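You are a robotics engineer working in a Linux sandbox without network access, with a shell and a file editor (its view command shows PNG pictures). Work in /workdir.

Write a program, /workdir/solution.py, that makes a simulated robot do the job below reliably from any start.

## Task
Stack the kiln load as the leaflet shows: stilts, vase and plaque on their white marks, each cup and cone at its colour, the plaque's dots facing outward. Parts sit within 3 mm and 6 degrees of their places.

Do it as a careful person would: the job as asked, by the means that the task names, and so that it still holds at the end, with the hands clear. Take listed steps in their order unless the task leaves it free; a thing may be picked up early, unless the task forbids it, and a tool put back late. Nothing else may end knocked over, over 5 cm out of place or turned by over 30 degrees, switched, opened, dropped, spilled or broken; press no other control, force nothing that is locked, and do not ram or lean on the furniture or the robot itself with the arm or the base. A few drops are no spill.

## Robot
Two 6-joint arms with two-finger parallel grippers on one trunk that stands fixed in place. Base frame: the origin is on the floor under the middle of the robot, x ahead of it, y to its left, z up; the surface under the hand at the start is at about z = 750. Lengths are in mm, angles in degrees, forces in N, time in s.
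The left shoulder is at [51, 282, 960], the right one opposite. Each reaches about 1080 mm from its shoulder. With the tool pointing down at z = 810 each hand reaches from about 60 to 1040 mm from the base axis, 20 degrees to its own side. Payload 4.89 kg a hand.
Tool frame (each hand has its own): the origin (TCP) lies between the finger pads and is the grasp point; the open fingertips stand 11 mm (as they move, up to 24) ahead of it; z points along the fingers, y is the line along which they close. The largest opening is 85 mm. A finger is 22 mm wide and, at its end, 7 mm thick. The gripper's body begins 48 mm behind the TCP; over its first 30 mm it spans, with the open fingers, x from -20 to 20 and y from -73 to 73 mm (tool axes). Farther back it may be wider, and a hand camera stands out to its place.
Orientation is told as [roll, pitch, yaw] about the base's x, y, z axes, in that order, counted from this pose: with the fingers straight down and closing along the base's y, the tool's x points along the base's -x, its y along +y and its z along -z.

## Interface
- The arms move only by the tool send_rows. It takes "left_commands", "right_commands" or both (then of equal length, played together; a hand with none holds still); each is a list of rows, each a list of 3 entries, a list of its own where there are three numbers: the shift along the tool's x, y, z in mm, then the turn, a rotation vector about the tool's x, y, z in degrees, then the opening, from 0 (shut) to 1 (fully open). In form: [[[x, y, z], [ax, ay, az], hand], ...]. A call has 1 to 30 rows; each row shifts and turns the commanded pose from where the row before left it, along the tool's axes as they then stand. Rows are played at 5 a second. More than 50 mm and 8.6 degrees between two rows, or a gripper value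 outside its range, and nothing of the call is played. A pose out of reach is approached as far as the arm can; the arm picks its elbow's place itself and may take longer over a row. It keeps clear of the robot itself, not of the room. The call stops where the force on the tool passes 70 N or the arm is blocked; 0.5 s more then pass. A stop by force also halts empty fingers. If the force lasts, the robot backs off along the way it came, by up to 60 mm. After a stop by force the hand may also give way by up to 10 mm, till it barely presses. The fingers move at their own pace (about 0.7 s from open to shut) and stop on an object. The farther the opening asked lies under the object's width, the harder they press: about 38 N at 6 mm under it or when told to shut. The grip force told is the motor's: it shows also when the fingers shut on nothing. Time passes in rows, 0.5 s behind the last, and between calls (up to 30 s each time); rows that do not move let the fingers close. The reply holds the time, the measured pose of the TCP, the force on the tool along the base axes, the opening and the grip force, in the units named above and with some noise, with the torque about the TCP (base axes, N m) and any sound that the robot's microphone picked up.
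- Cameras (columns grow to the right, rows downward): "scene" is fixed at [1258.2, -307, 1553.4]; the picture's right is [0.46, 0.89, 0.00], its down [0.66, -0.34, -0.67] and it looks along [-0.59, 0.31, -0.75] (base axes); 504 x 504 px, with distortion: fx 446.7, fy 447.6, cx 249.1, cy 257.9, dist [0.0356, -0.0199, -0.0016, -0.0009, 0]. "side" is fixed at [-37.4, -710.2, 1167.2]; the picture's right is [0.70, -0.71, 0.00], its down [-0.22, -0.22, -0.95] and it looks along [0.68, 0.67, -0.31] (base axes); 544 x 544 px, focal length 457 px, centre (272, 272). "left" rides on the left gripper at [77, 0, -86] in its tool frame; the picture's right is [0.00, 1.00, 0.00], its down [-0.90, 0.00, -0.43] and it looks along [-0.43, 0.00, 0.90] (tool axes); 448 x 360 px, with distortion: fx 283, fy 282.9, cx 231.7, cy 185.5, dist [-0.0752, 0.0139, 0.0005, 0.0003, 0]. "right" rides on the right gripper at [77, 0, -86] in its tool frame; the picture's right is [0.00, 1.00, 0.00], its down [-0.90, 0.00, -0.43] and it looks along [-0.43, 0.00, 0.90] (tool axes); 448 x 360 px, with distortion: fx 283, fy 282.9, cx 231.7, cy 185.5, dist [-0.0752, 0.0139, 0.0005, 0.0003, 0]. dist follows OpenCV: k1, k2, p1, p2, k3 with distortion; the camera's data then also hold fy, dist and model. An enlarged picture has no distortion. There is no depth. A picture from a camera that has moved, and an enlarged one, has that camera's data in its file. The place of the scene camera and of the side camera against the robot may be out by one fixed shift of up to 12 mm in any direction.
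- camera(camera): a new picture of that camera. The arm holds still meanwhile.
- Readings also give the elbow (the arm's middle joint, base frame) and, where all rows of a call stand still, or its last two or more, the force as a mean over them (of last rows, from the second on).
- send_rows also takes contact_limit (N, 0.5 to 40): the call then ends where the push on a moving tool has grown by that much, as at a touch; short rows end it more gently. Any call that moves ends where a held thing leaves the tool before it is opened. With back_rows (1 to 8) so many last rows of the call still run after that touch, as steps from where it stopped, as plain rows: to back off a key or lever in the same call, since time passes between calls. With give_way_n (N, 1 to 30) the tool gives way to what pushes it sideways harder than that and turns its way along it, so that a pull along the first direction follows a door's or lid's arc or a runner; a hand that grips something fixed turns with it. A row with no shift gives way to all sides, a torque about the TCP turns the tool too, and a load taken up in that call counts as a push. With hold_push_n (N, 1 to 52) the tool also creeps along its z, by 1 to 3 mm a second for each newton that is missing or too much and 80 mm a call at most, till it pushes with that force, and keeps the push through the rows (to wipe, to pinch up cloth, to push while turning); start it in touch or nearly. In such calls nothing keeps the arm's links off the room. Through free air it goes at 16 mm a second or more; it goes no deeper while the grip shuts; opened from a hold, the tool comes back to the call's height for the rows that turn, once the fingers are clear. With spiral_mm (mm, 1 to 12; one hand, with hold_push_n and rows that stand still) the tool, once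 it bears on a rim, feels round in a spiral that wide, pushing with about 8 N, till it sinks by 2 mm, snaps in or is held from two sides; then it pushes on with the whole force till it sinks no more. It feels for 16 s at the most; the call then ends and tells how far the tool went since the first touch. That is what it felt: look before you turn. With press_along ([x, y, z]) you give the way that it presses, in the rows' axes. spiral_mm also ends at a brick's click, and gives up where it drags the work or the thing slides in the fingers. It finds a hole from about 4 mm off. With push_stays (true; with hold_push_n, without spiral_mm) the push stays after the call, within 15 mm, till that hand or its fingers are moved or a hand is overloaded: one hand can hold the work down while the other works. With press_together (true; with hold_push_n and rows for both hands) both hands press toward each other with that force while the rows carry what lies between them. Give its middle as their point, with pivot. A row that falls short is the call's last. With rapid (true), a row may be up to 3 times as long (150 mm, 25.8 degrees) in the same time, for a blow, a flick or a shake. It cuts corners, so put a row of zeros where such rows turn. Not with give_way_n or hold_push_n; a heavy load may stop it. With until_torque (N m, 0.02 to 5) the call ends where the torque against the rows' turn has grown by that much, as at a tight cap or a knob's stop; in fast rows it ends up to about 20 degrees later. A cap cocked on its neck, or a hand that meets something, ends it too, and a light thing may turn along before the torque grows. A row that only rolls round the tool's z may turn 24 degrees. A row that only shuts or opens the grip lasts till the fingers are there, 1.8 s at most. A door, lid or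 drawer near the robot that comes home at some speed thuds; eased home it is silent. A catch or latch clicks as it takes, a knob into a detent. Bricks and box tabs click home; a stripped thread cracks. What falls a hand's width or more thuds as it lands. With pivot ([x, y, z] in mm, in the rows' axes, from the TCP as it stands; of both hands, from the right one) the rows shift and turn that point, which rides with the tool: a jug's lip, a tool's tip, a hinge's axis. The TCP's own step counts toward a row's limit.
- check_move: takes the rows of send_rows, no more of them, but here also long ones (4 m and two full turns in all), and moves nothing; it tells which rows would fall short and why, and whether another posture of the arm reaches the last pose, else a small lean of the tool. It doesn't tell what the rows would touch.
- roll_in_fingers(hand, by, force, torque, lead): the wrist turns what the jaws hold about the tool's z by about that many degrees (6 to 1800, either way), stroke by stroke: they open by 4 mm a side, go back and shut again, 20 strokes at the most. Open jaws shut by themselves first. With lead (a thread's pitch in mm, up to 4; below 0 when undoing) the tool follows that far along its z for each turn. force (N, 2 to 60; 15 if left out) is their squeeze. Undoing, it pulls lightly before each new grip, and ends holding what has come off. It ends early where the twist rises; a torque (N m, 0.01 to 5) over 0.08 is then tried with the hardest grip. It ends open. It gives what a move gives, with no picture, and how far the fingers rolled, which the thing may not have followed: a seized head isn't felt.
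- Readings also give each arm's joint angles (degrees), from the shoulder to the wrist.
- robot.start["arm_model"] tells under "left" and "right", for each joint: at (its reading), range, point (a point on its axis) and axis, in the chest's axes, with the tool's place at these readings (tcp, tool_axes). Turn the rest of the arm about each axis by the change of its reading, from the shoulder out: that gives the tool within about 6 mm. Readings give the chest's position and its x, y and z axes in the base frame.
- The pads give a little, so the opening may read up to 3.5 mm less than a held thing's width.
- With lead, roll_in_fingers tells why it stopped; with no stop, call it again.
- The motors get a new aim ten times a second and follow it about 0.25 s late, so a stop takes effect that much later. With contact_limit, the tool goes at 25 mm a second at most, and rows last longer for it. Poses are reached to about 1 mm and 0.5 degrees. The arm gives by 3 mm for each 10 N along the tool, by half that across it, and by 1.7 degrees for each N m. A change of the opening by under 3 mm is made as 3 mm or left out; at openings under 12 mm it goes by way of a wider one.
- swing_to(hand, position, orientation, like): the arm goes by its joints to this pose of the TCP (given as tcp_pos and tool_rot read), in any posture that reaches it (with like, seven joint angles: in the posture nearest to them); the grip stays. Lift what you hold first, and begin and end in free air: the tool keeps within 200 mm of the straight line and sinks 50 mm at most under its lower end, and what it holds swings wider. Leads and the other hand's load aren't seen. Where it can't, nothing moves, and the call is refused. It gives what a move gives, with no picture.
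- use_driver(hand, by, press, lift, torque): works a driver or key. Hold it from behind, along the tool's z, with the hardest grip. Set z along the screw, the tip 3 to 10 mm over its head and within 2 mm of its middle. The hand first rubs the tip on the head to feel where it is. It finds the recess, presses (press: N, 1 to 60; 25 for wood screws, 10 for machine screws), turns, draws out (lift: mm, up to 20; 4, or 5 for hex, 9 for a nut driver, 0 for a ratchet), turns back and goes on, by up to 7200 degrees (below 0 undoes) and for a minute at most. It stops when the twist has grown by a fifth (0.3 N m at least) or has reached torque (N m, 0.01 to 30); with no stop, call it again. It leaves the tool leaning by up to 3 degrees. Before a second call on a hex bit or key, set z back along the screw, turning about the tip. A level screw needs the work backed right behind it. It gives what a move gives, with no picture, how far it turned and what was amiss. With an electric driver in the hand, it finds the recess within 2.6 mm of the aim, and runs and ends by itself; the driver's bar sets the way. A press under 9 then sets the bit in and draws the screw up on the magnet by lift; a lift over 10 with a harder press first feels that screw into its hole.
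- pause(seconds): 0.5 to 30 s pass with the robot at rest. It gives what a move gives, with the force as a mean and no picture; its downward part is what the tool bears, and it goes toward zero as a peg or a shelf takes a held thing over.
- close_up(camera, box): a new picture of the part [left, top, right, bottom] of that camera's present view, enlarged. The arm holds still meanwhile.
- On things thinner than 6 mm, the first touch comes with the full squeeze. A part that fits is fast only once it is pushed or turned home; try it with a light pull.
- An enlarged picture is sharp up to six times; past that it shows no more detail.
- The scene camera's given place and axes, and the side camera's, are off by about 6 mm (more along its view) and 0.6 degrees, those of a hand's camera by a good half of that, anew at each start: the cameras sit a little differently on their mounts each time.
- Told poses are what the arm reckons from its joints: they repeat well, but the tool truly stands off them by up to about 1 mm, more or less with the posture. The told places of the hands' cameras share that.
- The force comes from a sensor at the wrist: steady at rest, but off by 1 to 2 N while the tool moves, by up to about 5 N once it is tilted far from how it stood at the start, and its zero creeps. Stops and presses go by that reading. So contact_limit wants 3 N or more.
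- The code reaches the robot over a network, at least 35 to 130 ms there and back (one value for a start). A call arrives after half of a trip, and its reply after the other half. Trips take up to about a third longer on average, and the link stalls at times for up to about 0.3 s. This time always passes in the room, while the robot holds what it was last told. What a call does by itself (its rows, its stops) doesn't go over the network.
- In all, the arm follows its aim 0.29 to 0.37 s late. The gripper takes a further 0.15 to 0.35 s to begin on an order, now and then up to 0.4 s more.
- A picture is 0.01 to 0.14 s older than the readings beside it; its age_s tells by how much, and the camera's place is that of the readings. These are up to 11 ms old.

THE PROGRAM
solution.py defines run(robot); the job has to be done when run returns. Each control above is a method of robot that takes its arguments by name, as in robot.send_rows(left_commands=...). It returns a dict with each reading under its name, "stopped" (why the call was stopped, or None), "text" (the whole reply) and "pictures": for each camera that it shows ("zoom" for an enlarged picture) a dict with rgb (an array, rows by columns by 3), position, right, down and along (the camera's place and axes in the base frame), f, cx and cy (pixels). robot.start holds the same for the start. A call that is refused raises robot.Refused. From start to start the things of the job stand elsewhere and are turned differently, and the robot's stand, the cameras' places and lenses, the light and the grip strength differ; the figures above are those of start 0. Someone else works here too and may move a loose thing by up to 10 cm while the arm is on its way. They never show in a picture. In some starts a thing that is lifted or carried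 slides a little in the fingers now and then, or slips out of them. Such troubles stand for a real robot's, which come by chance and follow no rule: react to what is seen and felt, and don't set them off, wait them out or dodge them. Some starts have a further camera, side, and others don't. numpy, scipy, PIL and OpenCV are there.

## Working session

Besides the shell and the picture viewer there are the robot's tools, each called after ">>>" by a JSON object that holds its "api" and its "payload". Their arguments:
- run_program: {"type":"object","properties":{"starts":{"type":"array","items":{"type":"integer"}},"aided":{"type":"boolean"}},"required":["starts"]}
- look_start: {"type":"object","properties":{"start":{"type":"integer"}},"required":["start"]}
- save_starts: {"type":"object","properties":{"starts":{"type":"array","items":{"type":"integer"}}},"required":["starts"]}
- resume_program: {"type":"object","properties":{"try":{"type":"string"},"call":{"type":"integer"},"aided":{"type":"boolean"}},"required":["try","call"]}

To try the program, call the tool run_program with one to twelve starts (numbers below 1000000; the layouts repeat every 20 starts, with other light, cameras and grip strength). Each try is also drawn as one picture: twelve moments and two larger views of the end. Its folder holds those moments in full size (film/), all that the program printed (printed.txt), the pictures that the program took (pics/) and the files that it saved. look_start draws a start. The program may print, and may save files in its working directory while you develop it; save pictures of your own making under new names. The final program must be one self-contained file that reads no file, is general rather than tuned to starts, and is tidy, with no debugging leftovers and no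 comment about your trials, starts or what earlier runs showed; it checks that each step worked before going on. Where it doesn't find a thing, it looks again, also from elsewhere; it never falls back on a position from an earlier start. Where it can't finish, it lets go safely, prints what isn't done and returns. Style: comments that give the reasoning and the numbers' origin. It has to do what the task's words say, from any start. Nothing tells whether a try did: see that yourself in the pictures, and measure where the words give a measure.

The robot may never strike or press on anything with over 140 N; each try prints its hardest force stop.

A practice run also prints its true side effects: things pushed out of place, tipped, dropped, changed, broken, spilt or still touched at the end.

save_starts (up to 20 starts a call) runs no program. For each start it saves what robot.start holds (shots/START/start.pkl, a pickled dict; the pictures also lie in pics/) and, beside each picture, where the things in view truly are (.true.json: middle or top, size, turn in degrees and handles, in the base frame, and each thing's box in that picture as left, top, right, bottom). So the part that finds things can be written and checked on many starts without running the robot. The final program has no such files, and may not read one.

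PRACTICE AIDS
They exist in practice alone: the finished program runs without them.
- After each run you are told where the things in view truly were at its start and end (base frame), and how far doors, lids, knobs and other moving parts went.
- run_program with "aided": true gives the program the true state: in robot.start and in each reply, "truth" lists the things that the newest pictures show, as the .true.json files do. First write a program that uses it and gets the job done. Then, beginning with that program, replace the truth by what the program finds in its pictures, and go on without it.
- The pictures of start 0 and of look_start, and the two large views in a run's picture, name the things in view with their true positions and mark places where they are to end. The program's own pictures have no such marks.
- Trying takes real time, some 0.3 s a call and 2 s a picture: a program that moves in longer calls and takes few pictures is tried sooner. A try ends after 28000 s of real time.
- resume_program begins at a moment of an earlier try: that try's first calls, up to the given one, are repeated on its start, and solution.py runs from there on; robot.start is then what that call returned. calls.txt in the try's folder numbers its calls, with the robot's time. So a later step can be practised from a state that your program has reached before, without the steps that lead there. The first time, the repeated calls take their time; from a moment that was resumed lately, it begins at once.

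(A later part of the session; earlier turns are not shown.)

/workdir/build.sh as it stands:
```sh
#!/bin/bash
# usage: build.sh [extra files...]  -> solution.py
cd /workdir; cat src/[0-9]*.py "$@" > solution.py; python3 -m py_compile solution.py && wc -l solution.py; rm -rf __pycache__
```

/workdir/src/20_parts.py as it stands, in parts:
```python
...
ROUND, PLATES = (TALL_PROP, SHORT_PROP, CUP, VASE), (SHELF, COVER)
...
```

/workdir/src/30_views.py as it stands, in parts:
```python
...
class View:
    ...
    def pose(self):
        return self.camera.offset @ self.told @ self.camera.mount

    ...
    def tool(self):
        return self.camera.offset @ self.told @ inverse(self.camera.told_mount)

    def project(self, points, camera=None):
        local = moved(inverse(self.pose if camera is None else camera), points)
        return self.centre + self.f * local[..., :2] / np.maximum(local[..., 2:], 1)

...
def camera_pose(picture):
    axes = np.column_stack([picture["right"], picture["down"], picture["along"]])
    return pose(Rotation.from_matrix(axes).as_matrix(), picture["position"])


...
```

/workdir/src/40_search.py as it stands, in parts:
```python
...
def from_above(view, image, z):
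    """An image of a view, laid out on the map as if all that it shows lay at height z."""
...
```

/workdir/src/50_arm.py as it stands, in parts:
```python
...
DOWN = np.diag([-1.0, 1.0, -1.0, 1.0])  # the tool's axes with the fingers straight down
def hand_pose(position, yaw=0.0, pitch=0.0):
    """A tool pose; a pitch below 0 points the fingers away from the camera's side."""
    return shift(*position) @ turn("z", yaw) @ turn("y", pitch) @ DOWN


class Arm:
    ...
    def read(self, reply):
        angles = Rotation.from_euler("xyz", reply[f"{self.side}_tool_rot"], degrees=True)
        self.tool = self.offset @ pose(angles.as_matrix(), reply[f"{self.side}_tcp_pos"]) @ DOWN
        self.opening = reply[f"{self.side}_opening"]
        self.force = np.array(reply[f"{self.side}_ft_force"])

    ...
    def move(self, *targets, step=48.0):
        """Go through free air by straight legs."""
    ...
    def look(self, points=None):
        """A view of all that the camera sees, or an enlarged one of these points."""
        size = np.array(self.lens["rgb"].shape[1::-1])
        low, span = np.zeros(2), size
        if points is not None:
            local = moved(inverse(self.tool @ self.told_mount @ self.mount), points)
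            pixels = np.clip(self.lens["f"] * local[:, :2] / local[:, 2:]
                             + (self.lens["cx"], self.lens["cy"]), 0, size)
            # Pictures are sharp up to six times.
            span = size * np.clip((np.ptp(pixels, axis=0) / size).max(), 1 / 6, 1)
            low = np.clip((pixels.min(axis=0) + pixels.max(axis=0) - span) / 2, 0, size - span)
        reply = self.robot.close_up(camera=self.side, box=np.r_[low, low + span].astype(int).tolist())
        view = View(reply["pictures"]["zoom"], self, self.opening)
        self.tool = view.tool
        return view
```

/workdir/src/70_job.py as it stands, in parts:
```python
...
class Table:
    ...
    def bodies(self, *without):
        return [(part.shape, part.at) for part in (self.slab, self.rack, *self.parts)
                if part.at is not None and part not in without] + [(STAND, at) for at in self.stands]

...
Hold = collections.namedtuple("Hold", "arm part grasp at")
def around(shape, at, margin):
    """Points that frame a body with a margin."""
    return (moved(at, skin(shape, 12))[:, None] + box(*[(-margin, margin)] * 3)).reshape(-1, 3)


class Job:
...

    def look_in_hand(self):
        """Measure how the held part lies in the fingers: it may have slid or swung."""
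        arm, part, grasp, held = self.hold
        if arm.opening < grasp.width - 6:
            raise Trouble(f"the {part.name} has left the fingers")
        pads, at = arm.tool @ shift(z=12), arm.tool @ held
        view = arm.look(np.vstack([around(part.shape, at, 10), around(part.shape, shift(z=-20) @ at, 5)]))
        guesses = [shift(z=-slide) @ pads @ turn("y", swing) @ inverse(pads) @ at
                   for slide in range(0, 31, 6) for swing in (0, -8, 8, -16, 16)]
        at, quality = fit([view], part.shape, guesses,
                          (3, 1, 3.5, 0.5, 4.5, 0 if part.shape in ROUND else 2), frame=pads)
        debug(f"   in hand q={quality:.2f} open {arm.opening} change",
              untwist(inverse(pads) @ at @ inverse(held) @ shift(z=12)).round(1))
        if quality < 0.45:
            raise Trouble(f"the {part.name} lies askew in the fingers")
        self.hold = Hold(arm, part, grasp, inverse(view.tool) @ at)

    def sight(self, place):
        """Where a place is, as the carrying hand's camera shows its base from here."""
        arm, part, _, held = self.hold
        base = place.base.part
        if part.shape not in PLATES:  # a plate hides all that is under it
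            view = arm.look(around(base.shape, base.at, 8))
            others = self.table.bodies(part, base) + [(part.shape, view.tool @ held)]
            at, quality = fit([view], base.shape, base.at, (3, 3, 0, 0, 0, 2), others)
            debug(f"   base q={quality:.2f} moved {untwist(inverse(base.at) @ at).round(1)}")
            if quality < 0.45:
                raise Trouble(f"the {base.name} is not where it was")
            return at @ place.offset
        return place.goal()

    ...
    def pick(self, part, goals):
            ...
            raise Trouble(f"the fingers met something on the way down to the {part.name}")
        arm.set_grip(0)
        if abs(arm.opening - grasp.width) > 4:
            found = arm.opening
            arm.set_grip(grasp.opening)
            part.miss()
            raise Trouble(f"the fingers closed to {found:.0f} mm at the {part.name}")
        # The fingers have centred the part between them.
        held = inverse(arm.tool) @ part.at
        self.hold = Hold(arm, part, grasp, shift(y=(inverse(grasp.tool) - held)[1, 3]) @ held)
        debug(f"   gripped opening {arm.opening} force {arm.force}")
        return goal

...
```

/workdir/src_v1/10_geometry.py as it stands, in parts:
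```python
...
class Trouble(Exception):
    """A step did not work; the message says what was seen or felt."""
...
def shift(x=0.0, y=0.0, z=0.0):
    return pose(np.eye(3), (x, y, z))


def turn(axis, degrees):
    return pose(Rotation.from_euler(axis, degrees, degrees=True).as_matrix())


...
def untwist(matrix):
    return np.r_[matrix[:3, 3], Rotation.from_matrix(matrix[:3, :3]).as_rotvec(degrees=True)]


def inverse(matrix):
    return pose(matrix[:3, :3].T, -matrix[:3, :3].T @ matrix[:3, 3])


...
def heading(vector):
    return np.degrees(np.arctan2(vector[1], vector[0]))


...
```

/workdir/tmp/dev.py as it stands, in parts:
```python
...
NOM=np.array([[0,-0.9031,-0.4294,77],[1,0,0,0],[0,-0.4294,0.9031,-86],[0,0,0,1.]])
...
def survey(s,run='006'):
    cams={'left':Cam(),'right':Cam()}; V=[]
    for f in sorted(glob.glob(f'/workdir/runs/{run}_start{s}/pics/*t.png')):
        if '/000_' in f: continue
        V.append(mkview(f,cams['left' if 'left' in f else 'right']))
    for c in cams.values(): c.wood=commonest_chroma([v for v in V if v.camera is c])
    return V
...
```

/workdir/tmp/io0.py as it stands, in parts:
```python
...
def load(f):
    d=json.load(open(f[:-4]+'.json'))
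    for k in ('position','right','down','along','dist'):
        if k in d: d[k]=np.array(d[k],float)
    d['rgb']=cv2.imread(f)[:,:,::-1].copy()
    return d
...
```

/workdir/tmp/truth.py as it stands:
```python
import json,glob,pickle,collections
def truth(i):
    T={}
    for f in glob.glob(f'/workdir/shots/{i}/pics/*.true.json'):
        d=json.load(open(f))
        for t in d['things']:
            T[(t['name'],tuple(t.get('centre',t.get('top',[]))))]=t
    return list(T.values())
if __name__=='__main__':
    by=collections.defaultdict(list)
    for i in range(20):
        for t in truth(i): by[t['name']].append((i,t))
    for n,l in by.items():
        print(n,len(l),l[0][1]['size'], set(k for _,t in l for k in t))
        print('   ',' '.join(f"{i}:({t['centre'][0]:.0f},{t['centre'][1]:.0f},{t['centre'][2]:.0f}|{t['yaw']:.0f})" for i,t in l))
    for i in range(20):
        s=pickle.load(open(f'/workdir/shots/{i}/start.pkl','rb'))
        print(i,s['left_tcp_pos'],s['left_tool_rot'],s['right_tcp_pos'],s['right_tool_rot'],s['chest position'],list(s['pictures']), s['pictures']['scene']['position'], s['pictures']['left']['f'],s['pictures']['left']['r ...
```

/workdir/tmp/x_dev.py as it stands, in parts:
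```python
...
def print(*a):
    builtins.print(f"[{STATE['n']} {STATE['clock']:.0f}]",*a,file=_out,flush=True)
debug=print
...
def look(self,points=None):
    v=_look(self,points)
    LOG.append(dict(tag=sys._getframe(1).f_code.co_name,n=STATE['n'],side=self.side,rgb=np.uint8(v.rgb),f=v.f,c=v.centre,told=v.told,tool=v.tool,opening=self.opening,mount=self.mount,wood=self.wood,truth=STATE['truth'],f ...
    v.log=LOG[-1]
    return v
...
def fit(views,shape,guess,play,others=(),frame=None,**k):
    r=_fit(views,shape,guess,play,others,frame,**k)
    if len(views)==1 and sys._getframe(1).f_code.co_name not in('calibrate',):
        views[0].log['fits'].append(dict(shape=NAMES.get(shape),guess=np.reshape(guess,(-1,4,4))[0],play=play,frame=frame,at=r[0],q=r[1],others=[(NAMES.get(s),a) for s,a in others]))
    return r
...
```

```bash
cd /workdir && cat tmp/v.py tmp/dev.py; python3 tmp/v.py 014_start0 218 220 224 238 242 256
```

```text
# usage: v.py run n1 n2 ... : draws the last fit of each logged view
from dev import *
V,c=loadlog(sys.argv[1]); ims=[]
sc=float(__import__('os').environ.get('S',1.3))
for n in map(int,sys.argv[2:]):
    v=[v for v in V if v.e['n']==n][0]
    fs=v.e['fits']; b=[];o=[]
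    if fs:
        f=max(fs,key=lambda f:f['q']) if len({f['shape'] for f in fs})==1 else fs[-1]
        b=[(globals()[f['shape']],f['at'])]; o=[(globals()[s],a) for s,a in f['others'] if s]
        print(n,v.tag,f['shape'],show(f['at']),round(f['q'],2),'tool',v.tool[:3,3])
    im=draw(v,b,sc,others=o); cv2.putText(im,str(n),(5,20),0,0.7,(0,0,255),2); ims.append(im)
pack(ims,'/workdir/tmp/o.png')
import sys,glob,re,time,pickle; sys.path.insert(0,'/workdir/tmp')
from io0 import load, pack, plane
from truth import truth
for _f in sorted(glob.glob('/workdir/src/[0-9]*.py')): exec(compile(open(_f).read(),_f,'exec'))
debug=print
np.set_printoptions(precision=2,suppress=True,linewidth=160)
class Cam:
    def __init__(s): s.mount=np.eye(4); s.wood=(0.14,0.3); s.offset=np.eye(4); s.told_mount=NOM
_s=pickle.load(open('/workdir/shots/0/start.pkl','rb'))
NOM=np.array([[0,-0.9031,-0.4294,77],[1,0,0,0],[0,-0.4294,0.9031,-86],[0,0,0,1.]])
def mkview(f,cam,opening=85):
    p=load(f)
    if 'dist' in p:
        K=np.array([[p['f'],0,p['cx']],[0,p['fy'],p['cy']],[0,0,1]]); K2=K.copy(); K2[1,1]=p['f']
        p['rgb']=cv2.undistort(p['rgb'],K,p['dist'],None,K2)
    return View(p,cam,opening)
def survey(s,run='006'):
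    cams={'left':Cam(),'right':Cam()}; V=[]
    for f in sorted(glob.glob(f'/workdir/runs/{run}_start{s}/pics/*t.png')):
        if '/000_' in f: continue
        V.append(mkview(f,cams['left' if 'left' in f else 'right']))
    for c in cams.values(): c.wood=commonest_chroma([v for v in V if v.camera is c])
    return V
def draw(view,bodies,scale=1,hand=False,others=()):
    im=cv2.resize(np.uint8(view.rgb[:,:,::-1]),None,fx=scale,fy=scale,interpolation=cv2.INTER_CUBIC)
    for shape,at in bodies:
        e=Edges(view,shape,at,others,1)
        if not len(e.points): continue
        off,w=e.nearest(1.5)
        for p,o,ww in zip(e.pixels,off,w):
            cv2.circle(im,np.int32(((p+0.5)*scale-0.5)*16),14,(0,255,0) if ww>0.4 and abs(o)<1.5 else (0,0,255),-1,cv2.LINE_AA,4)
    if hand:
        for l in view.outline(view.hand,view.tool):
            cv2.polylines(im,[np.int32(view.project(moved(view.tool,l))*scale)],True,(255,255,0),1)
    return im
def show(at): return f"({at[0,3]:.2f},{at[1,3]:.2f},{at[2,3]:.2f}|{heading(at[:3,0]):.1f} lean {lean(at):.1f})"
def loadlog(d):
    cams={'left':Cam(),'right':Cam()}; V=[]
    for e in pickle.load(open(f'/workdir/runs/{d}/log.pkl','rb')):
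        t=e['told']; p=dict(rgb=e['rgb'],f=e['f'],cx=e['c'][0],cy=e['c'][1],right=t[:3,0],down=t[:3,1],along=t[:3,2],position=t[:3,3])
        v=View(p,cams[e['side']],e['opening']); v.tag=e['tag']; v.side=e['side']; v.e=e; V.append(v)
        for k in ('mount','offset','told_mount','wood'):
            if k in e: setattr(cams[e['side']],k,e[k])
    return V,cams
218 look_in_hand PLAQUE (653.13,0.79,906.29|-90.0 lean 0.3) 0.84 tool [653.72  -0.4  935.09]
220 look_in_hand PLAQUE (653.28,0.88,882.13|-89.5 lean 0.3) 0.85 tool [653.73  -0.53 910.92]
224 look_in_hand PLAQUE (653.77,0.02,863.99|-89.0 lean 0.1) 0.82 tool [654.28  -1.46 892.86]
238 look_in_hand CONE (651.83,30.07,898.02|30.7 lean 0.1) 0.89 tool [649.8   31.08 935.86]
242 look_in_hand CONE (657.03,33.31,866.87|31.2 lean 2.9) 0.84 tool [649.79  31.36 907.24]
256 look_in_hand CONE (652.95,30.42,876.19|31.8 lean 0.4) 0.93 tool [650.8   31.3  914.33]
```

View /workdir/tmp/o.png

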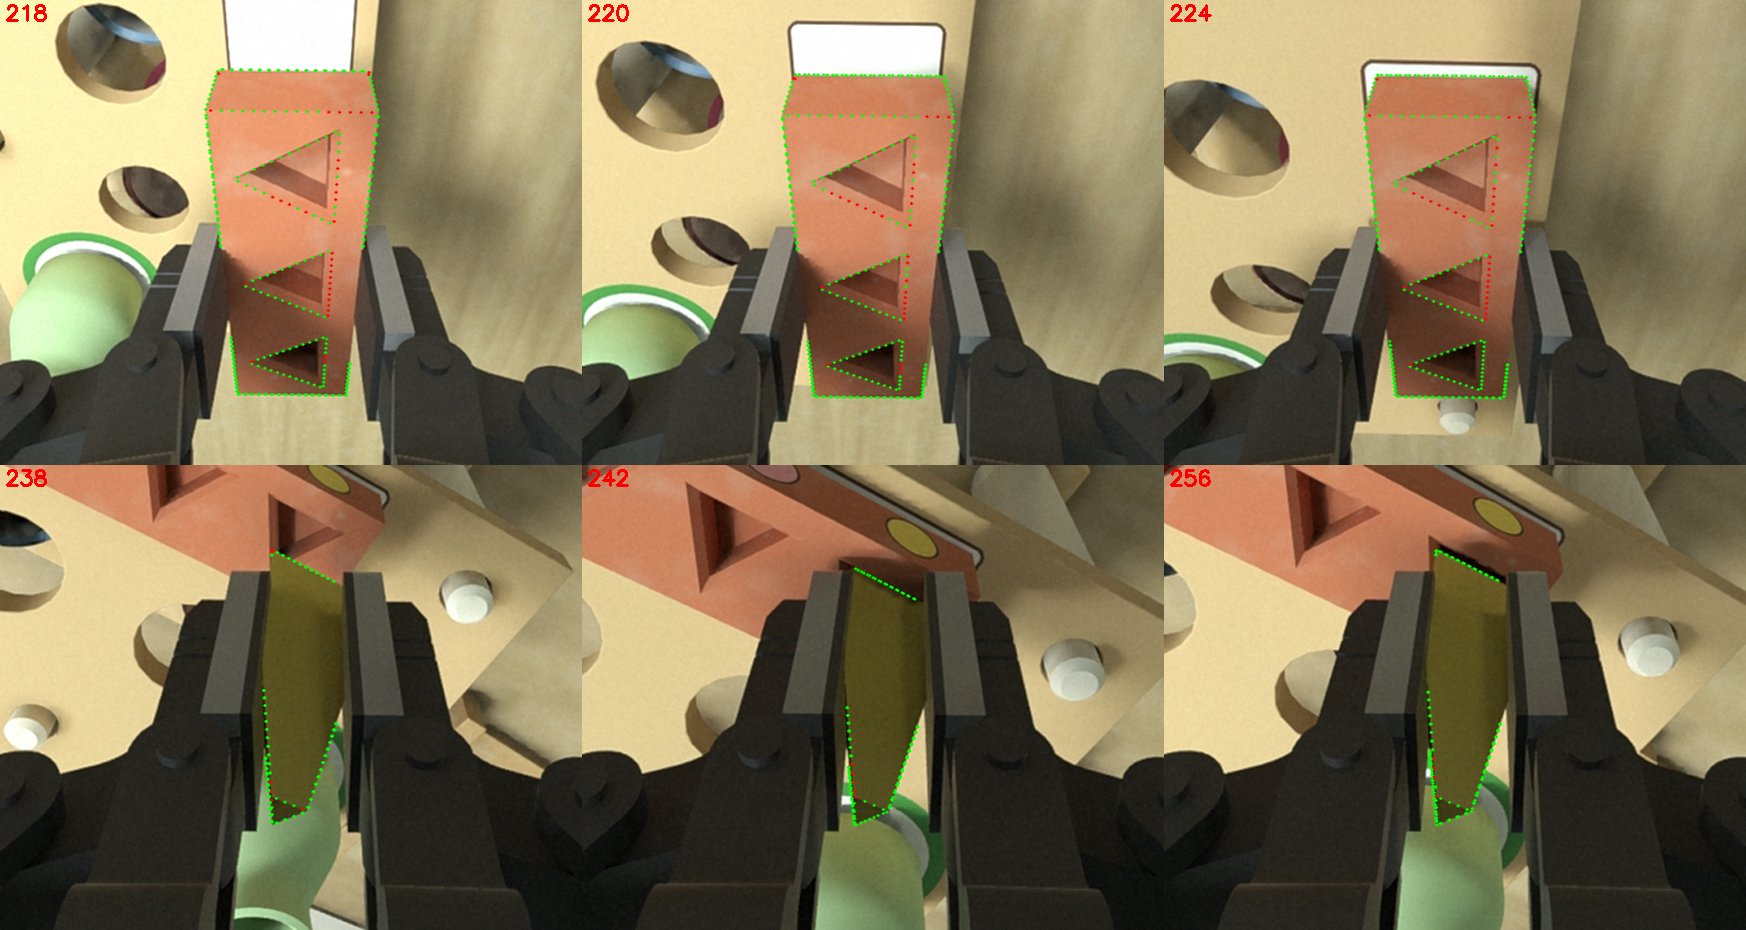

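```bash
cd /workdir && python3 - <<'E'
import re
p='src/70_job.py'; s=open(p).read()
a=s.index("    def look_in_hand(self):"); b=s.index("    def sight(self, place):")
s=s[:a]+'''    def look_in_hand(self):
        """Measure how the held part lies in the fingers: it may have slid or swung."""
        arm, part, grasp, held = self.hold
        if arm.opening < grasp.width - 6:
            raise Trouble(f"the {part.name} has left the fingers")
        at = arm.tool @ held
        view = arm.look(np.vstack([around(part.shape, at, 10), around(part.shape, shift(z=-20) @ at, 5)]))
        at, others = view.tool @ held, self.table.bodies(part)
        # A frame between the pads, with its z as nearly downward as they allow.
        pads = view.tool @ shift(z=12) @ turn("y", heading(-view.tool[2, [2, 0]]))
        guesses = [pads @ shift(z=slide) @ turn("y", swing) @ inverse(pads) @ at
                   for slide in range(0, 31, 6) for swing in (0, -8, 8, -16, 16)]
        # One view hardly tells a slide from a shift sideways, but weight only pulls down:
        # a shift is believed only where it explains the picture clearly better.
        spin = 0 if part.shape in ROUND else 2
        (at, quality), (other, rival) = (
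            fit([view], part.shape, guesses, (sideways, 1, 3.5, 0.5, 4.5, spin), others, pads)
            for sideways in (0, 4))
        debug(f"   in hand q={quality:.2f} rival {rival:.2f} open {arm.opening} change",
              untwist(inverse(pads) @ at @ inverse(view.tool @ held) @ pads).round(1))
        if rival > quality + 0.12:
            at, quality = other, rival
            debug("NOTE rival", untwist(inverse(pads) @ at @ inverse(view.tool @ held) @ pads).round(1))
        if quality < 0.45:
            raise Trouble(f"the {part.name} lies askew in the fingers")
        self.hold = Hold(arm, part, grasp, inverse(view.tool) @ at)

'''+s[b:]
s=s.replace('''        held = inverse(arm.tool) @ part.at
        self.hold = Hold(arm, part, grasp, shift(y=(inverse(grasp.tool) - held)[1, 3]) @ held)
        debug(f"   gripped opening {arm.opening} force {arm.force}")
''','''        view = arm.look(around(part.shape, part.at, 10))
        held = inverse(view.tool) @ part.at
        centred = view.tool @ shift(y=(inverse(grasp.tool) - held)[1, 3]) @ held
        at, quality = fit([view], part.shape, centred, (2, 2, 0, 0, 0, 3 * (part.shape not in ROUND)),
                          self.table.bodies(part))
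        self.hold = Hold(arm, part, grasp, inverse(view.tool) @ (at if quality > 0.45 else centred))
        debug(f"   gripped q={quality:.2f} opening {arm.opening} force {arm.force} moved {untwist(inverse(centred) @ at).round(1)}")
''')
open(p,'w').write(s)
p='src/50_arm.py'; s=open(p).read()
s=s.replace('''        self.tool = view.tool
        return view''','''        debug(f"         look: reading {untwist(inverse(view.tool) @ self.tool)[:3].round(1)} aim {untwist(inverse(view.tool) @ self.aim).round(1)}")
        # Rows are relative: counting from the pose seen takes out what the arm fell short by.
        self.tool = self.aim = view.tool
        return view''')
open(p,'w').write(s)
E
./build.sh tmp/x_dev.py
```

```text
1596 solution.py
```

>>> {"api": "run_program", "payload": {"starts": [0,2], "aided": true}}

```text
start 0: the program ran to its end; ended at 648 s after 366 calls; force stops 0; side effects: none; picture: runs/015_start0/film.png
truly, at the start (base frame, mm): tall kiln prop middle [533.0, 204.0, 801.0], turned -91.0 degrees; tall kiln prop middle [499.0, -78.0, 801.0], turned -7.0 degrees; tall kiln prop middle [574.0, 331.0, 801.0], turned 33.0 degrees; short kiln prop middle [841.0, 11.0, 793.0], turned 65.0 degrees; short kiln prop middle [518.0, -183.0, 793.0], turned -19.0 degrees; short kiln prop middle [480.0, -22.0, 793.0], turned 107.0 degrees; kiln stilt middle [543.0, 67.0, 759.0], turned 21.0 degrees; unfired pink cup middle [592.0, 403.0, 773.0], turned 108.0 degrees; kiln stilt middle [645.0, 233.0, 759.0], turned 106.0 degrees; unfired blue cup middle [759.0, 401.0, 773.0], turned -38.0 degrees; kiln shelf middle [810.0, 231.0, 776.0], turned -96.0 degrees; kiln cover middle [828.0, -263.0, 776.0], turned -87.0 degrees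; unfired green vase middle [486.0, -255.0, 776.0], turned -177.0 degrees; cone plaque middle [652.0, -164.0, 758.0], turned -121.0 degrees; yellow witness cone middle [542.0, -332.0, 777.0], turned -129.0 degrees; pink witness cone middle [685.0, -273.0, 781.0], turned -88.0 degrees
truly, at the end (base frame, mm): tall kiln prop middle [650.0, 79.0, 820.0], turned -106.0 degrees; tall kiln prop middle [752.0, -1.0, 820.0], turned 23.0 degrees; tall kiln prop middle [651.0, -80.0, 820.0], turned 33.0 degrees; short kiln prop middle [752.0, -1.0, 907.0], turned 49.0 degrees; short kiln prop middle [650.0, -80.0, 907.0], turned 10.0 degrees; short kiln prop middle [651.0, 80.0, 907.0], turned 122.0 degrees; kiln stilt middle [700.0, 43.0, 779.0], turned 30.0 degrees; unfired pink cup middle [700.0, 43.0, 811.0], turned 63.0 degrees; kiln stilt middle [700.0, -44.0, 779.0], turned 150.0 degrees; unfired blue cup middle [702.0, -43.0, 811.0], turned -68.0 degrees; kiln shelf middle [700.0, 0.0, 859.0], turned -90.0 degrees; kiln cover middle [700.0, 0.0, 938.0], turned -90.0 degrees; unfired green vase middle [733.0, 68.0, 890.0], turned -162.0 degrees; cone plaque middle [655.0, 0.0, 872.0], turned -90.0 degrees; yellow witness cone middle [655.0, 29.0, 897.0], turned -90.0 degrees; pink witness cone middle [651.0, -2.0, 897.0], turned 150.0 degrees
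placed 17

start 2: the program ran to its end; ended at 680 s after 368 calls; force stops 0; side effects: none; picture: runs/015_start2/film.png
truly, at the start (base frame, mm): tall kiln prop middle [569.0, 116.0, 801.0], turned 17.0 degrees; tall kiln prop middle [515.0, -98.0, 801.0], turned -136.0 degrees; tall kiln prop middle [569.0, 171.0, 801.0], turned -147.0 degrees; short kiln prop middle [593.0, -370.0, 793.0], turned 161.0 degrees; short kiln prop middle [536.0, -252.0, 793.0], turned 126.0 degrees; short kiln prop middle [863.0, -406.0, 793.0], turned 68.0 degrees; kiln stilt middle [661.0, 198.0, 759.0], turned -53.0 degrees; unfired pink cup middle [465.0, 290.0, 773.0], turned 157.0 degrees; kiln stilt middle [631.0, 327.0, 759.0], turned -76.0 degrees; unfired blue cup middle [639.0, 411.0, 773.0], turned -180.0 degrees; kiln shelf middle [829.0, 275.0, 776.0], turned -95.0 degrees; kiln cover middle [816.0, -236.0, 776.0], turned -89.0 degrees; unfired green vase middle [497.0, -334.0, 776.0], turned -64.0 degrees; cone plaque middle [650.0, -173.0, 758.0], turned -90.0 degrees; yellow witness cone middle [736.0, -413.0, 777.0], turned -133.0 degrees; pink witness cone middle [584.0, -315.0, 777.0], turned -118.0 degrees
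truly, at the end (base frame, mm): tall kiln prop middle [752.0, 0.0, 820.0], turned 77.0 degrees; tall kiln prop middle [650.0, -79.0, 820.0], turned -135.0 degrees; tall kiln prop middle [650.0, 81.0, 820.0], turned -163.0 degrees; short kiln prop middle [650.0, 80.0, 907.0], turned -154.0 degrees; short kiln prop middle [752.0, 1.0, 907.0], turned 156.0 degrees; short kiln prop middle [651.0, -80.0, 907.0], turned 113.0 degrees; kiln stilt middle [700.0, 44.0, 779.0], turned -90.0 degrees; unfired pink cup middle [701.0, 43.0, 811.0], turned 141.0 degrees; kiln stilt middle [701.0, -43.0, 779.0], turned -90.0 degrees; unfired blue cup middle [701.0, -43.0, 811.0], turned 150.0 degrees; kiln shelf middle [701.0, 0.0, 859.0], turned -90.0 degrees; kiln cover middle [700.0, 0.0, 938.0], turned -90.0 degrees; unfired green vase middle [734.0, 69.0, 890.0], turned -34.0 degrees; cone plaque middle [654.0, 0.0, 872.0], turned -89.0 degrees; yellow witness cone middle [654.0, 30.0, 897.0], turned -91.0 degrees; pink witness cone middle [651.0, 2.0, 897.0], turned 32.0 degrees
placed 17
```

```bash
cd /workdir && python3 tmp/sum.py 015; grep -v TRUE runs/015_start0/log.txt | sed -n '/ vase$/,$p' | cut -c1-150 | head -75
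```

```text
== 015_start0 [366 648] cpu 72.348768663 worst blue cup 2.0mm, tall 0deg OK
   tall prop | [148 265] gripped q=0.41 opening 28.1 force [-0.3 0.1 1.1] moved [ 0.5 -1. 0. 0. 0. 0. ]
   tall prop | [183 330] inspected blue cup q=0.87 off 1.8 spin 0.0
== 015_start2 [368 680] cpu 70.454248641 worst vase 2.2mm, pink wit 2deg OK
   tall prop | [130 237] gripped q=0.48 opening 27.6 force [0.3 0. 0.6] moved [0.3 0.4 0. 0. 0. 0. ]
   short prop | [351 646] inspected vase q=0.77 off 1.8 spin 0.0
[200 363] vase
[200 363]    plan right cost 0.3 lean 0 to 0 open 56
[203 372]          look: reading [ 0.4 -0.5  0. ] aim [ 0.6 -0.7 -0.3 -0.   0.  -0.2]
[203 372]    measured vase q=0.81 moved [1.  0.1 0.  0.  0.  0. ]
[207 379]          look: reading [ 0.5 -0.3 -0.2] aim [-0.   0.3 -0.4 -0.1  0.   0.2]
[207 379]    gripped q=0.56 opening 40.8 force [ 0.5 -0.2  1. ] moved [-0.1  0.5  0.   0.   0.   0. ]
[209 383]          look: reading [ 0.6 -0.3 -0.1] aim [ 0.5  0.4  0.1  0.  -0.1 -0.1]
[209 383]    in hand q=0.62 rival 0.61 open 40.8 change [-0.   0.   0.2 -0.1  0.2 -0. ]
[211 386]          look: reading [ 0.3 -0.3  0.3] aim [-0.2  0.8  0.5  0.4  0.1  0.2]
[211 386]    in hand q=0.63 rival 0.62 open 40.8 change [ 0.   0.  -0.  -0.  -0.1  0. ]
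[212 386]          look: reading [-0.   0.   0.2] aim [-0.   0.   0.2  0.  -0.  -0. ]
[212 386]    base q=0.94 moved [0.2 0.6 0.  0.  0.  0.1]
[215 390]          look: reading [ 0.4 -0.5  0.3] aim [ 0.4 -0.5  0.3  0.   0.   0. ]
[215 390]    in hand q=0.62 rival 0.61 open 40.8 change [ 0.  -0.   0.1  0.   0.1 -0. ]
[215 390]    down touched True off [ 0.3  0.1  0.1 -0.4  0.1  0. ] force [ 0.6 -0.5  0.5]
[218 394]          look: reading [ 0.5 -0.5 -0.2] aim [ 0.2 -0.6 -0.2  0.  -0.  -0. ]
[218 394]    measured vase q=0.74 moved [0.2 0.4 0.  0.  0.  0. ]
[218 394]    rests off 0.6 spin 0.0
[218 394] plaque
[218 394]    plan right cost 4.6 lean 10 to 10 open 44
[220 398]          look: reading [ 1.  -0.3  0.2] aim [ 0.8 -0.5 -0.2 -0.   0.  -0.1]
[220 398]    measured plaque q=0.91 moved [  1.2  -0.7   0.    0.    0.  179.9]
[220 398]    plan right cost 3.8 lean 10 to 10 open 44
[222 400]          look: reading [ 1.2 -0.2  0.1] aim [ 0.4 -0.  -0.1  0.   0.   0.2]
[222 400]    measured plaque q=0.90 moved [-0.   0.3  0.   0.   0.  -0. ]
[226 405]          look: reading [ 1.  -0.4 -0.1] aim [ 0.2 -0.1  0.7 -0.   0.1 -0.1]
[226 405]    gripped q=0.85 opening 29.9 force [-0.5 -1.   0. ] moved [ 0.1 -0.6  0.  -0.   0.  -0.1]
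[228 409]          look: reading [ 1.4  0.2 -0.1] aim [ 1.   0.1 -0.7  0.1 -0.2  0. ]
[228 409]    in hand q=0.84 rival 0.84 open 29.9 change [ 0.   0.  -0.  -0.   0.3  0. ]
[230 411]          look: reading [ 1.6  0.  -0.2] aim [ 0.4  0.5  0.   0.1  0.3 -0.1]
[230 411]    in hand q=0.85 rival 0.85 open 29.9 change [-0.   0.  -0.   0.1 -0.  -0. ]
[231 411]          look: reading [ 0.1 -0.1  0.1] aim [ 0.1 -0.1  0.1  0.  -0.   0. ]
[231 411]    base q=0.87 moved [0.2 0.9 0.  0.  0.  0.2]
[234 416]          look: reading [ 1.6  0.1 -0.2] aim [ 1.6  0.1 -0.2  0.1  0.   0. ]
[234 416]    in hand q=0.82 rival 0.82 open 29.9 change [-0.  -0.  -0.  -0.1 -0.  -0. ]
[234 416]    down touched True off [ 0.4  0.2  0.   0.1 -0.2  0.2] force [ 0.4 -1.5 -0.2]
[237 420]          look: reading [ 1.7 -0.4  0.2] aim [ 0.9 -0.5  0.2  0.   0.   0. ]
[237 420]    measured plaque q=0.71 moved [ 0.4 -0.2  0.   0.   0.   0.3]
[237 420]    rests off 1.0 spin 0.4
[239 425]          look: reading [0.1 0.2 0.4] aim [ 0.2  0.9  0.2  0.1  0.  -0.1]
[239 425] dots ['yellow', 'pink', 'green']
[239 425] yellow cone
[239 425]    plan right cost 0.2 lean 0 to 0 open 30
[241 429]          look: reading [0.1 0.1 0.3] aim [ 0.4 -0.1  0.1  0.   0.1  0.1]
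[241 429]    measured yellow cone q=0.96 moved [ 1.5  0.2  0.   0.   0.  -1.1]
[245 435]          look: reading [0.1 0.  0.1] aim [-0.8 -0.2 -0.5 -0.4 -0.2 -0.3]
[245 435]    gripped q=0.87 opening 14.0 force [-0.5 -0.3 -0.3] moved [0.8 1.  0.  0.  0.  0.7]
[247 439]          look: reading [ 0.4 -0.2  0.2] aim [-0.2 -0.4  0.8  0.1  0.2  0. ]
[247 439]    in hand q=0.94 rival 0.92 open 14.0 change [-0.  -0.1 -0.   0.4 -0.2  0.4]
[249 442]          look: reading [ 0.7 -0.5 -0.2] aim [-0.2 -0.4  0.1  0.  -0.1  0. ]
[249 442]    in hand q=0.90 rival 0.91 open 14.0 change [-0.  -0.   0.1  0.2  0.1  0.5]
[250 442]          look: reading [-0.1  0.1  0.1] aim [-0.1  0.1  0.1 -0.  -0.  -0. ]
[250 442]    base q=0.83 moved [ 0.2  0.4  0.   0.   0.  -0.1]
[253 447]          look: reading [ 0.8 -0.4  0.2] aim [ 0.8 -0.4  0.2  0.   0.   0. ]
[253 447]    in hand q=0.90 rival 0.93 open 14.0 change [ 0.   0.1  0.3 -0.3  0.9 -0.2]
[253 447]    down touched True off [ 0.1  0.  -0.5  0.1  1.1  0.3] force [-0.7 -0.6  1.1]
[256 451]          look: reading [ 0.7 -0.2  0. ] aim [-0.1 -0.  -0.2 -0.   0.   0. ]
[256 451]    measured yellow cone q=0.97 moved [-0.8 -0.4  0.   0.   0.   0.2]
[256 451]    rests off 1.0 spin 0.1
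[256 451] pink cone
[256 451]    plan right cost 11.4 lean 10 to 10 open 30
[258 455]          look: reading [ 0.8 -0.1  0.1] aim [ 0.7  0.  -0.1  0.   0.1  0.1]
[258 455]    measured pink cone q=0.96 moved [1.5 0.1 0.  0.  0.  4.4]
[262 462]          look: reading [ 0.9 -0.3  0.1] aim [-0.1  0.1 -0.   0.1 -0.   0.2]
[262 462]    gripped q=0.97 opening 14.0 force [-0.7 -1.3 -0.5] moved [ 0.2  0.7  0.  -0.  -0.   0.5]
[264 468]          look: reading [0.7 1.7 0.1] aim [ 0.4  1.4 -0.2  0.2  0.2 -0. ]
[264 468]    in hand q=0.96 rival 0.96 open 14.0 change [-0.  -0.   0.   0.1  0.2  0. ]
[266 472]          look: reading [ 0.3  1.5 -0.2] aim [ 0.7 -0.3 -0.9  0.1  0.1 -0.1]
[266 472]    in hand q=0.95 rival 0.95 open 14.0 change [-0.  0.  0. -0.  0. -0.]
[267 472]          look: reading [-0.1 -0.   0.3] aim [-0.1 -0.   0.3  0.  -0.   0. ]
[267 472]    base q=0.82 moved [ 0.3 -0.1  0.   0.   0.   0.1]
[270 478]          look: reading [ 0.8  1.4 -0.1] aim [ 0.8  1.4 -0.1  0.   0.2 -0. ]
[270 478]    in hand q=0.96 rival 0.97 open 14.0 change [-0.   0.   0.1 -0.1  0.4  0.2]
[270 478]    down touched True off [-0.5  0.2 -0.2 -0.1  0.6  0. ] force [-1.1 -1.2  0.9]
[273 482]          look: reading [ 0.6  1.6 -0. ] aim [ 0.4  1.2  0.1  0.   0.1 -0. ]
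```

View /workdir/runs/015_start0/film.png

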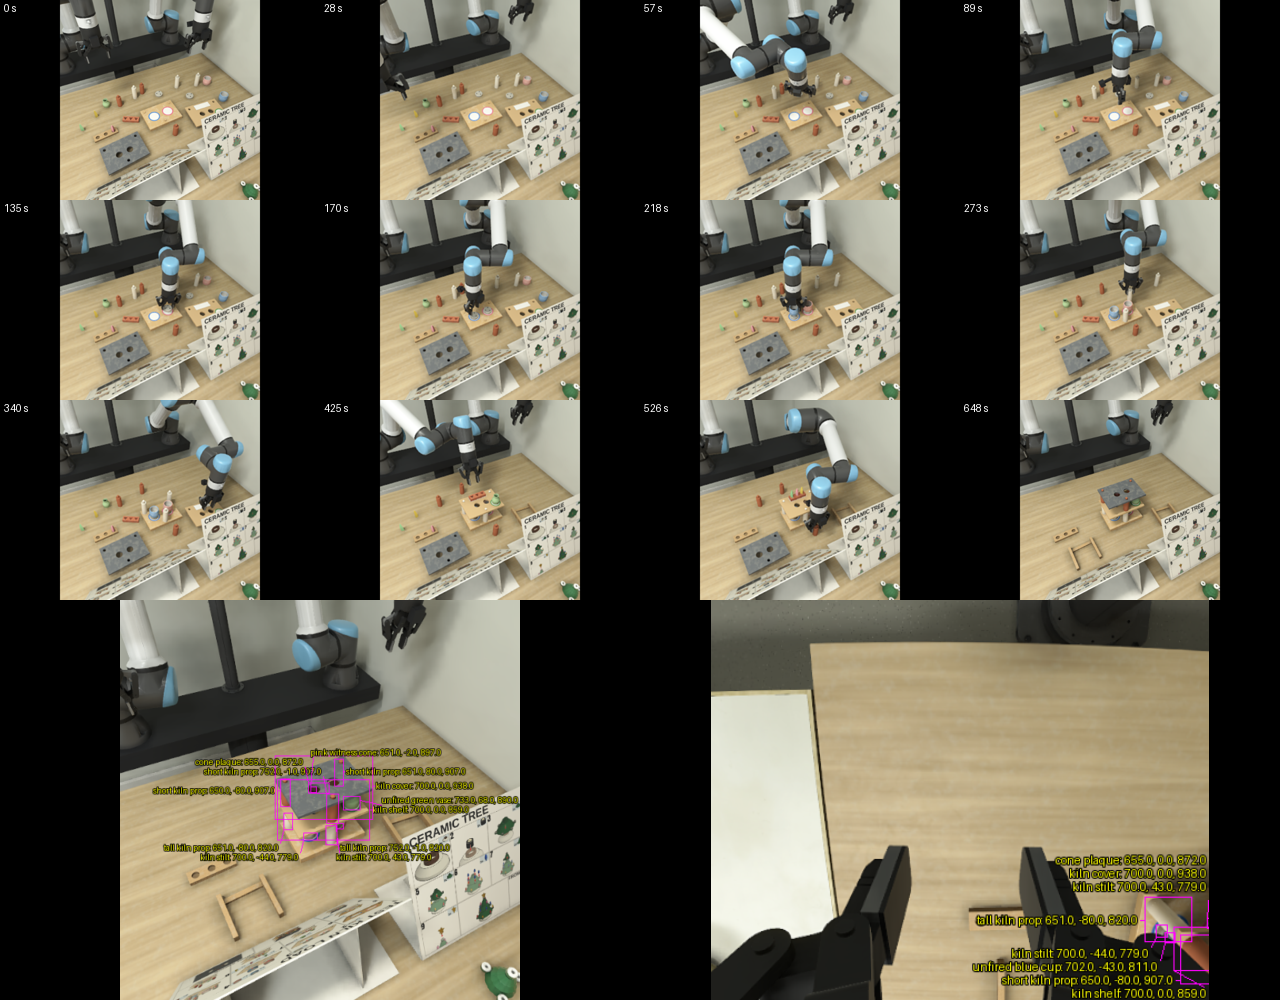

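```bash
cd /workdir && ls runs/015_start0; sed -n 226,229p runs/015_start0/calls.txt | cut -c1-400; ls runs/015_start0/pics | sed -n 60,64p; f=$(ls runs/015_start0/pics/*.json | sed -n 60p); cat $f | head -60 | tr -d ' \n' | cut -c1-900; echo; python3 - <<'E'
import pickle,numpy as np
s=pickle.load(open('shots/0/start.pkl','rb'))
for k in ('left','right'):
    p=s['pictures'][k]; print({a:b for a,b in p.items() if a!='rgb'}, s[k+'_tcp_pos'], s[k+'_tool_rot'])
E
```

```text
calls.txt
end.pkl
film
film.png
log.pkl
log.txt
pics
printed.txt
solution.py
226 405.4 s close_up
227 408.7 s send_rows
228 408.8 s close_up
229 411.3 s send_rows
071_zoom.png
076_zoom.json
076_zoom.png
078_zoom.json
078_zoom.png
{"position":[433.6,-40.7,915.6],"right":[0.5041,0.8637,-0.0059],"down":[0.7808,-0.4527,0.4307],"along":[0.3692,-0.2216,-0.9025],"f":463.8,"cx":212.1,"cy":87.9,"age_s":0.035}

{'position': array([ 535. ,  248.4, 1145.5]), 'right': array([ 0.0021,  1.    , -0.0017]), 'down': array([ 0.902 , -0.0011,  0.4319]), 'along': array([ 0.4319, -0.0024, -0.902 ]), 'f': 283.0, 'cx': 231.7, 'cy': 185.5, 'fy': 282.9, 'dist': array([-0.0752,  0.0139,  0.0005,  0.0003,  0.    ]), 'model': 'radial', 'age_s': 0.035} [611.7, 248.7, 1060.6] [0.0, -0.1, 0.0]
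{'position': array([ 434.6, -226.2, 1178.5]), 'right': array([ 0.0017,  1.    , -0.0012]), 'down': array([ 0.9031, -0.0011,  0.4294]), 'along': array([ 0.4294, -0.0018, -0.9031]), 'f': 283.0, 'cx': 231.7, 'cy': 185.5, 'fy': 282.9, 'dist': array([-0.0752,  0.0139,  0.0005,  0.0003,  0.    ]), 'model': 'radial', 'age_s': 0.037} [512.4, -227.0, 1093.1] [0.0, 0.0, 0.0]
```

```bash
cd /workdir && cat > tmp/x_read.py <<'E'
def jobrun(self):
    arm=self.arms[1]; D=[]
    for yaw,p in ((0,0),(80,5),(160,-20),(-80,20),(40,0)):
        arm.move(hand_pose((550,-150,1050),yaw,p))
        for k in range(4):
            r=arm.robot.close_up(camera='right',box=[200,150,280,214])
            pic=r['pictures']['zoom']
            D.append(({a:b for a,b in r.items() if a in('right_tcp_pos','right_tool_rot')},{a:b for a,b in pic.items() if a!='rgb'}))
    print(list(r.keys()))
    pickle.dump(D,open('D.pkl','wb'))
Job.run=jobrun
E
./build.sh tmp/x_dev.py tmp/x_read.py; python3 - <<'E'
import pickle,glob,numpy as np,sys
sys.path.insert(0,'/workdir/tmp')
from dev import *
for f in sorted(glob.glob('/workdir/shots/*/start.pkl'))[:8]:
    s=pickle.load(open(f,'rb')); o=[]
    for k in ('left','right'):
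        t=pose(Rotation.from_euler('xyz',s[k+'_tool_rot'],degrees=True).as_matrix(),s[k+'_tcp_pos'])@DOWN
        m=inverse(t)@camera_pose(s['pictures'][k]); o.append(np.r_[m[:3,3],untwist(inverse(NOM)@m)[3:]])
    print(*o)
E
```

```text
1607 solution.py
[ 76.55  -0.3  -85.03  -0.06  -0.14   0.06] [ 77.8    0.8  -85.4    0.    -0.1    0.06]
[ 77.    -0.2  -85.1   -0.14  -0.09  -0.04] [ 76.4    1.   -85.6   -0.12  -0.06  -0.02]
[ 76.9    0.2  -85.    -0.07  -0.    -0.08] [ 75.6   -0.7  -85.6   -0.09  -0.02  -0.1 ]
[ 76.8   -0.17 -85.3   -0.09  -0.02  -0.06] [ 77.5    0.4  -85.7   -0.09  -0.    -0.13]
[ 77.15  -0.37 -85.37  -0.13   0.05   0.03] [ 75.9    0.06 -85.7   -0.07   0.05   0.12]
[ 76.9   -0.2  -84.6   -0.03  -0.05  -0.08] [ 75.6    0.3  -85.2   -0.08  -0.03  -0.1 ]
[ 76.9   -0.2  -84.8   -0.17   0.06   0.05] [ 76.95   0.97 -85.47  -0.19   0.09   0.03]
[ 76.5    0.3  -84.7    0.04   0.15   0.01] [ 77.7   -0.65 -85.2    0.05   0.16  -0.03]
```

>>> {"api": "run_program", "payload": {"starts": [0], "aided": true}}

```text
start 0: the program ran to its end; ended at 23 s after 26 calls; force stops 0; side effects: none; picture: runs/016_start0/film.png
truly, at the start (base frame, mm): tall kiln prop middle [533.0, 204.0, 801.0], turned -91.0 degrees; tall kiln prop middle [499.0, -78.0, 801.0], turned -7.0 degrees; tall kiln prop middle [574.0, 331.0, 801.0], turned 33.0 degrees; short kiln prop middle [841.0, 11.0, 793.0], turned 65.0 degrees; short kiln prop middle [518.0, -183.0, 793.0], turned -19.0 degrees; short kiln prop middle [480.0, -22.0, 793.0], turned 107.0 degrees; kiln stilt middle [543.0, 67.0, 759.0], turned 21.0 degrees; unfired pink cup middle [592.0, 403.0, 773.0], turned 108.0 degrees; kiln stilt middle [645.0, 233.0, 759.0], turned 106.0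 degrees; unfired blue cup middle [759.0, 401.0, 773.0], turned -38.0 degrees; kiln shelf middle [810.0, 231.0, 776.0], turned -96.0 degrees; kiln cover middle [828.0, -263.0, 776.0], turned -87.0 degrees; unfired green vase middle [486.0, -255.0, 776.0], turned -177.0 degrees; cone plaque middle [652.0, -164.0, 758.0], turned -121.0 degrees; yellow witness cone middle [542.0, -332.0, 777.0], turned -129.0 degrees; pink witness cone middle [685.0, -273.0, 781.0], turned -88.0 degrees
truly, at the end (base frame, mm): tall kiln prop middle [533.0, 204.0, 801.0], turned -91.0 degrees; tall kiln prop middle [499.0, -78.0, 801.0], turned -7.0 degrees; tall kiln prop middle [574.0, 331.0, 801.0], turned 33.0 degrees; short kiln prop middle [841.0, 11.0, 793.0], turned 65.0 degrees; short kiln prop middle [518.0, -183.0, 793.0], turned -19.0 degrees; short kiln prop middle [480.0, -22.0, 793.0], turned 107.0 degrees; kiln stilt middle [543.0, 67.0, 759.0], turned 21.0 degrees; unfired pink cup middle [592.0, 403.0, 773.0], turned 108.0 degrees; kiln stilt middle [645.0, 233.0, 759.0], turned 106.0 degrees; unfired blue cup middle [759.0, 401.0, 773.0], turned -38.0 degrees; kiln shelf middle [810.0, 231.0, 776.0], turned -96.0 degrees; kiln cover middle [828.0, -263.0, 776.0], turned -87.0 degrees; unfired green vase middle [486.0, -255.0, 776.0], turned -177.0 degrees; cone plaque middle [652.0, -164.0, 758.0], turned -121.0 degrees; yellow witness cone middle [542.0, -332.0, 777.0], turned -129.0 degrees; pink witness cone middle [685.0, -273.0, 781.0], turned -88.0 degrees
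placed 0
```

```bash
cd /workdir && head -2 runs/016_start0/log.txt; python3 - <<'E'
import pickle,numpy as np,sys
sys.path.insert(0,'/workdir/tmp')
from dev import *
D=pickle.load(open('/workdir/runs/016_start0/D.pkl','rb'))
A=[];B=[]
for r,p in D:
    c=camera_pose(p)
    if r:
        t=pose(Rotation.from_euler('xyz',r['right_tool_rot'],degrees=True).as_matrix(),r['right_tcp_pos'])@DOWN
        m=inverse(t)@c; print(r['right_tcp_pos'],r['right_tool_rot'],p['position'],m[:3,3],untwist(inverse(NOM)@m)[3:])
        A.append(np.c_[t[:3,:3],np.eye(3)]); B.append(c[:3,3]-t[:3,3])
    else: print(p['position'],untwist(c)[3:])
if A:
    x=np.linalg.lstsq(np.vstack(A),np.concatenate(B),rcond=None)[0]; print(x,(np.vstack(A)@x-np.concatenate(B)).std())
E
```

```text
[26 22] ['stopped', 'text', '5.57 times; it has an f, cx and cy of its own', 'truth', 'pictures']
[26 22] cpu 0.24667217900000005
[ 472.3 -148.8 1135.2] [113.22 113.09  25.42]
[ 472.3 -148.8 1135.2] [113.22 113.09  25.44]
[ 472.2 -148.8 1135.3] [113.22 113.09  25.45]
[ 472.2 -148.9 1135.3] [113.22 113.09  25.45]
[ 536.6 -217.2 1141.5] [ 15.63 174.62  31.61]
[ 536.6 -217.2 1141.5] [ 15.65 174.61  31.61]
[ 536.6 -217.2 1141.5] [ 15.66 174.61  31.61]
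[ 536.6 -217.2 1141.5] [ 15.66 174.61  31.61]
[ 644.5 -183.8 1103.9] [  83.86 -119.78  -50.16]
[ 644.5 -183.8 1103.9] [  83.85 -119.78  -50.16]
[ 644.5 -183.8 1103.9] [  83.85 -119.78  -50.17]
[ 644.5 -183.8 1103.9] [  83.84 -119.79  -50.16]
[ 541.6 -107.2 1156.1] [173.53  15.25   0.54]
[ 541.6 -107.1 1156.1] [173.53  15.26   0.54]
[ 541.6 -107.1 1156.1] [173.53  15.26   0.53]
[ 541.6 -107.1 1156. ] [173.53  15.27   0.53]
[ 490.1 -198.8 1135.3] [ 70.36 150.4   34.05]
[ 490.1 -198.8 1135.3] [ 70.37 150.39  34.04]
[ 490.1 -198.8 1135.2] [ 70.38 150.38  34.03]
[ 490.1 -198.8 1135.2] [ 70.38 150.39  34.02]
```

```bash
cd /workdir && ls runs | tr '\n' ' '; python3 - <<'E'
import sys
sys.path.insert(0,'/workdir/tmp')
from dev import *
ims=[]
for s,c in ((10,(713,-170,755)),(12,(733,-271,755))):
    try: V=survey(s)
    except Exception as e: print(e); continue
    V.sort(key=lambda v: abs(v.project(np.array(c,float))/v.size-0.5).max())
    for v in V[:2]:
        im=from_above(v,v.rgb,755)
        i=int((c[0]-200)/2); j=int((c[1]+700)/2)
        ims.append(cv2.resize(np.uint8(im[j-55:j+55,i-55:i+55,::-1])[::-1],None,fx=4,fy=4,interpolation=cv2.INTER_CUBIC))
cv2.imwrite('/workdir/tmp/o.png',np.hstack(ims))
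E
```

```text
002_start1 003_start0 004_start0 005_start0 006_start1 006_start10 006_start11 006_start12 006_start2 006_start3 006_start4 006_start5 006_start6 006_start7 006_start8 006_start9 007_start0 008_start0 009_start20 009_start21 009_start22 009_start23 009_start24 009_start25 009_start26 009_start27 009_start28 009_start29 009_start30 009_start31 010_start0 011_start0 011_start1 011_start2 011_start3 012_start11 012_start3 012_start4 012_start5 012_start6 012_start7 012_start8 012_start9 013_start3 014_start0 014_start2 015_start0 015_start2 016_start0 
```

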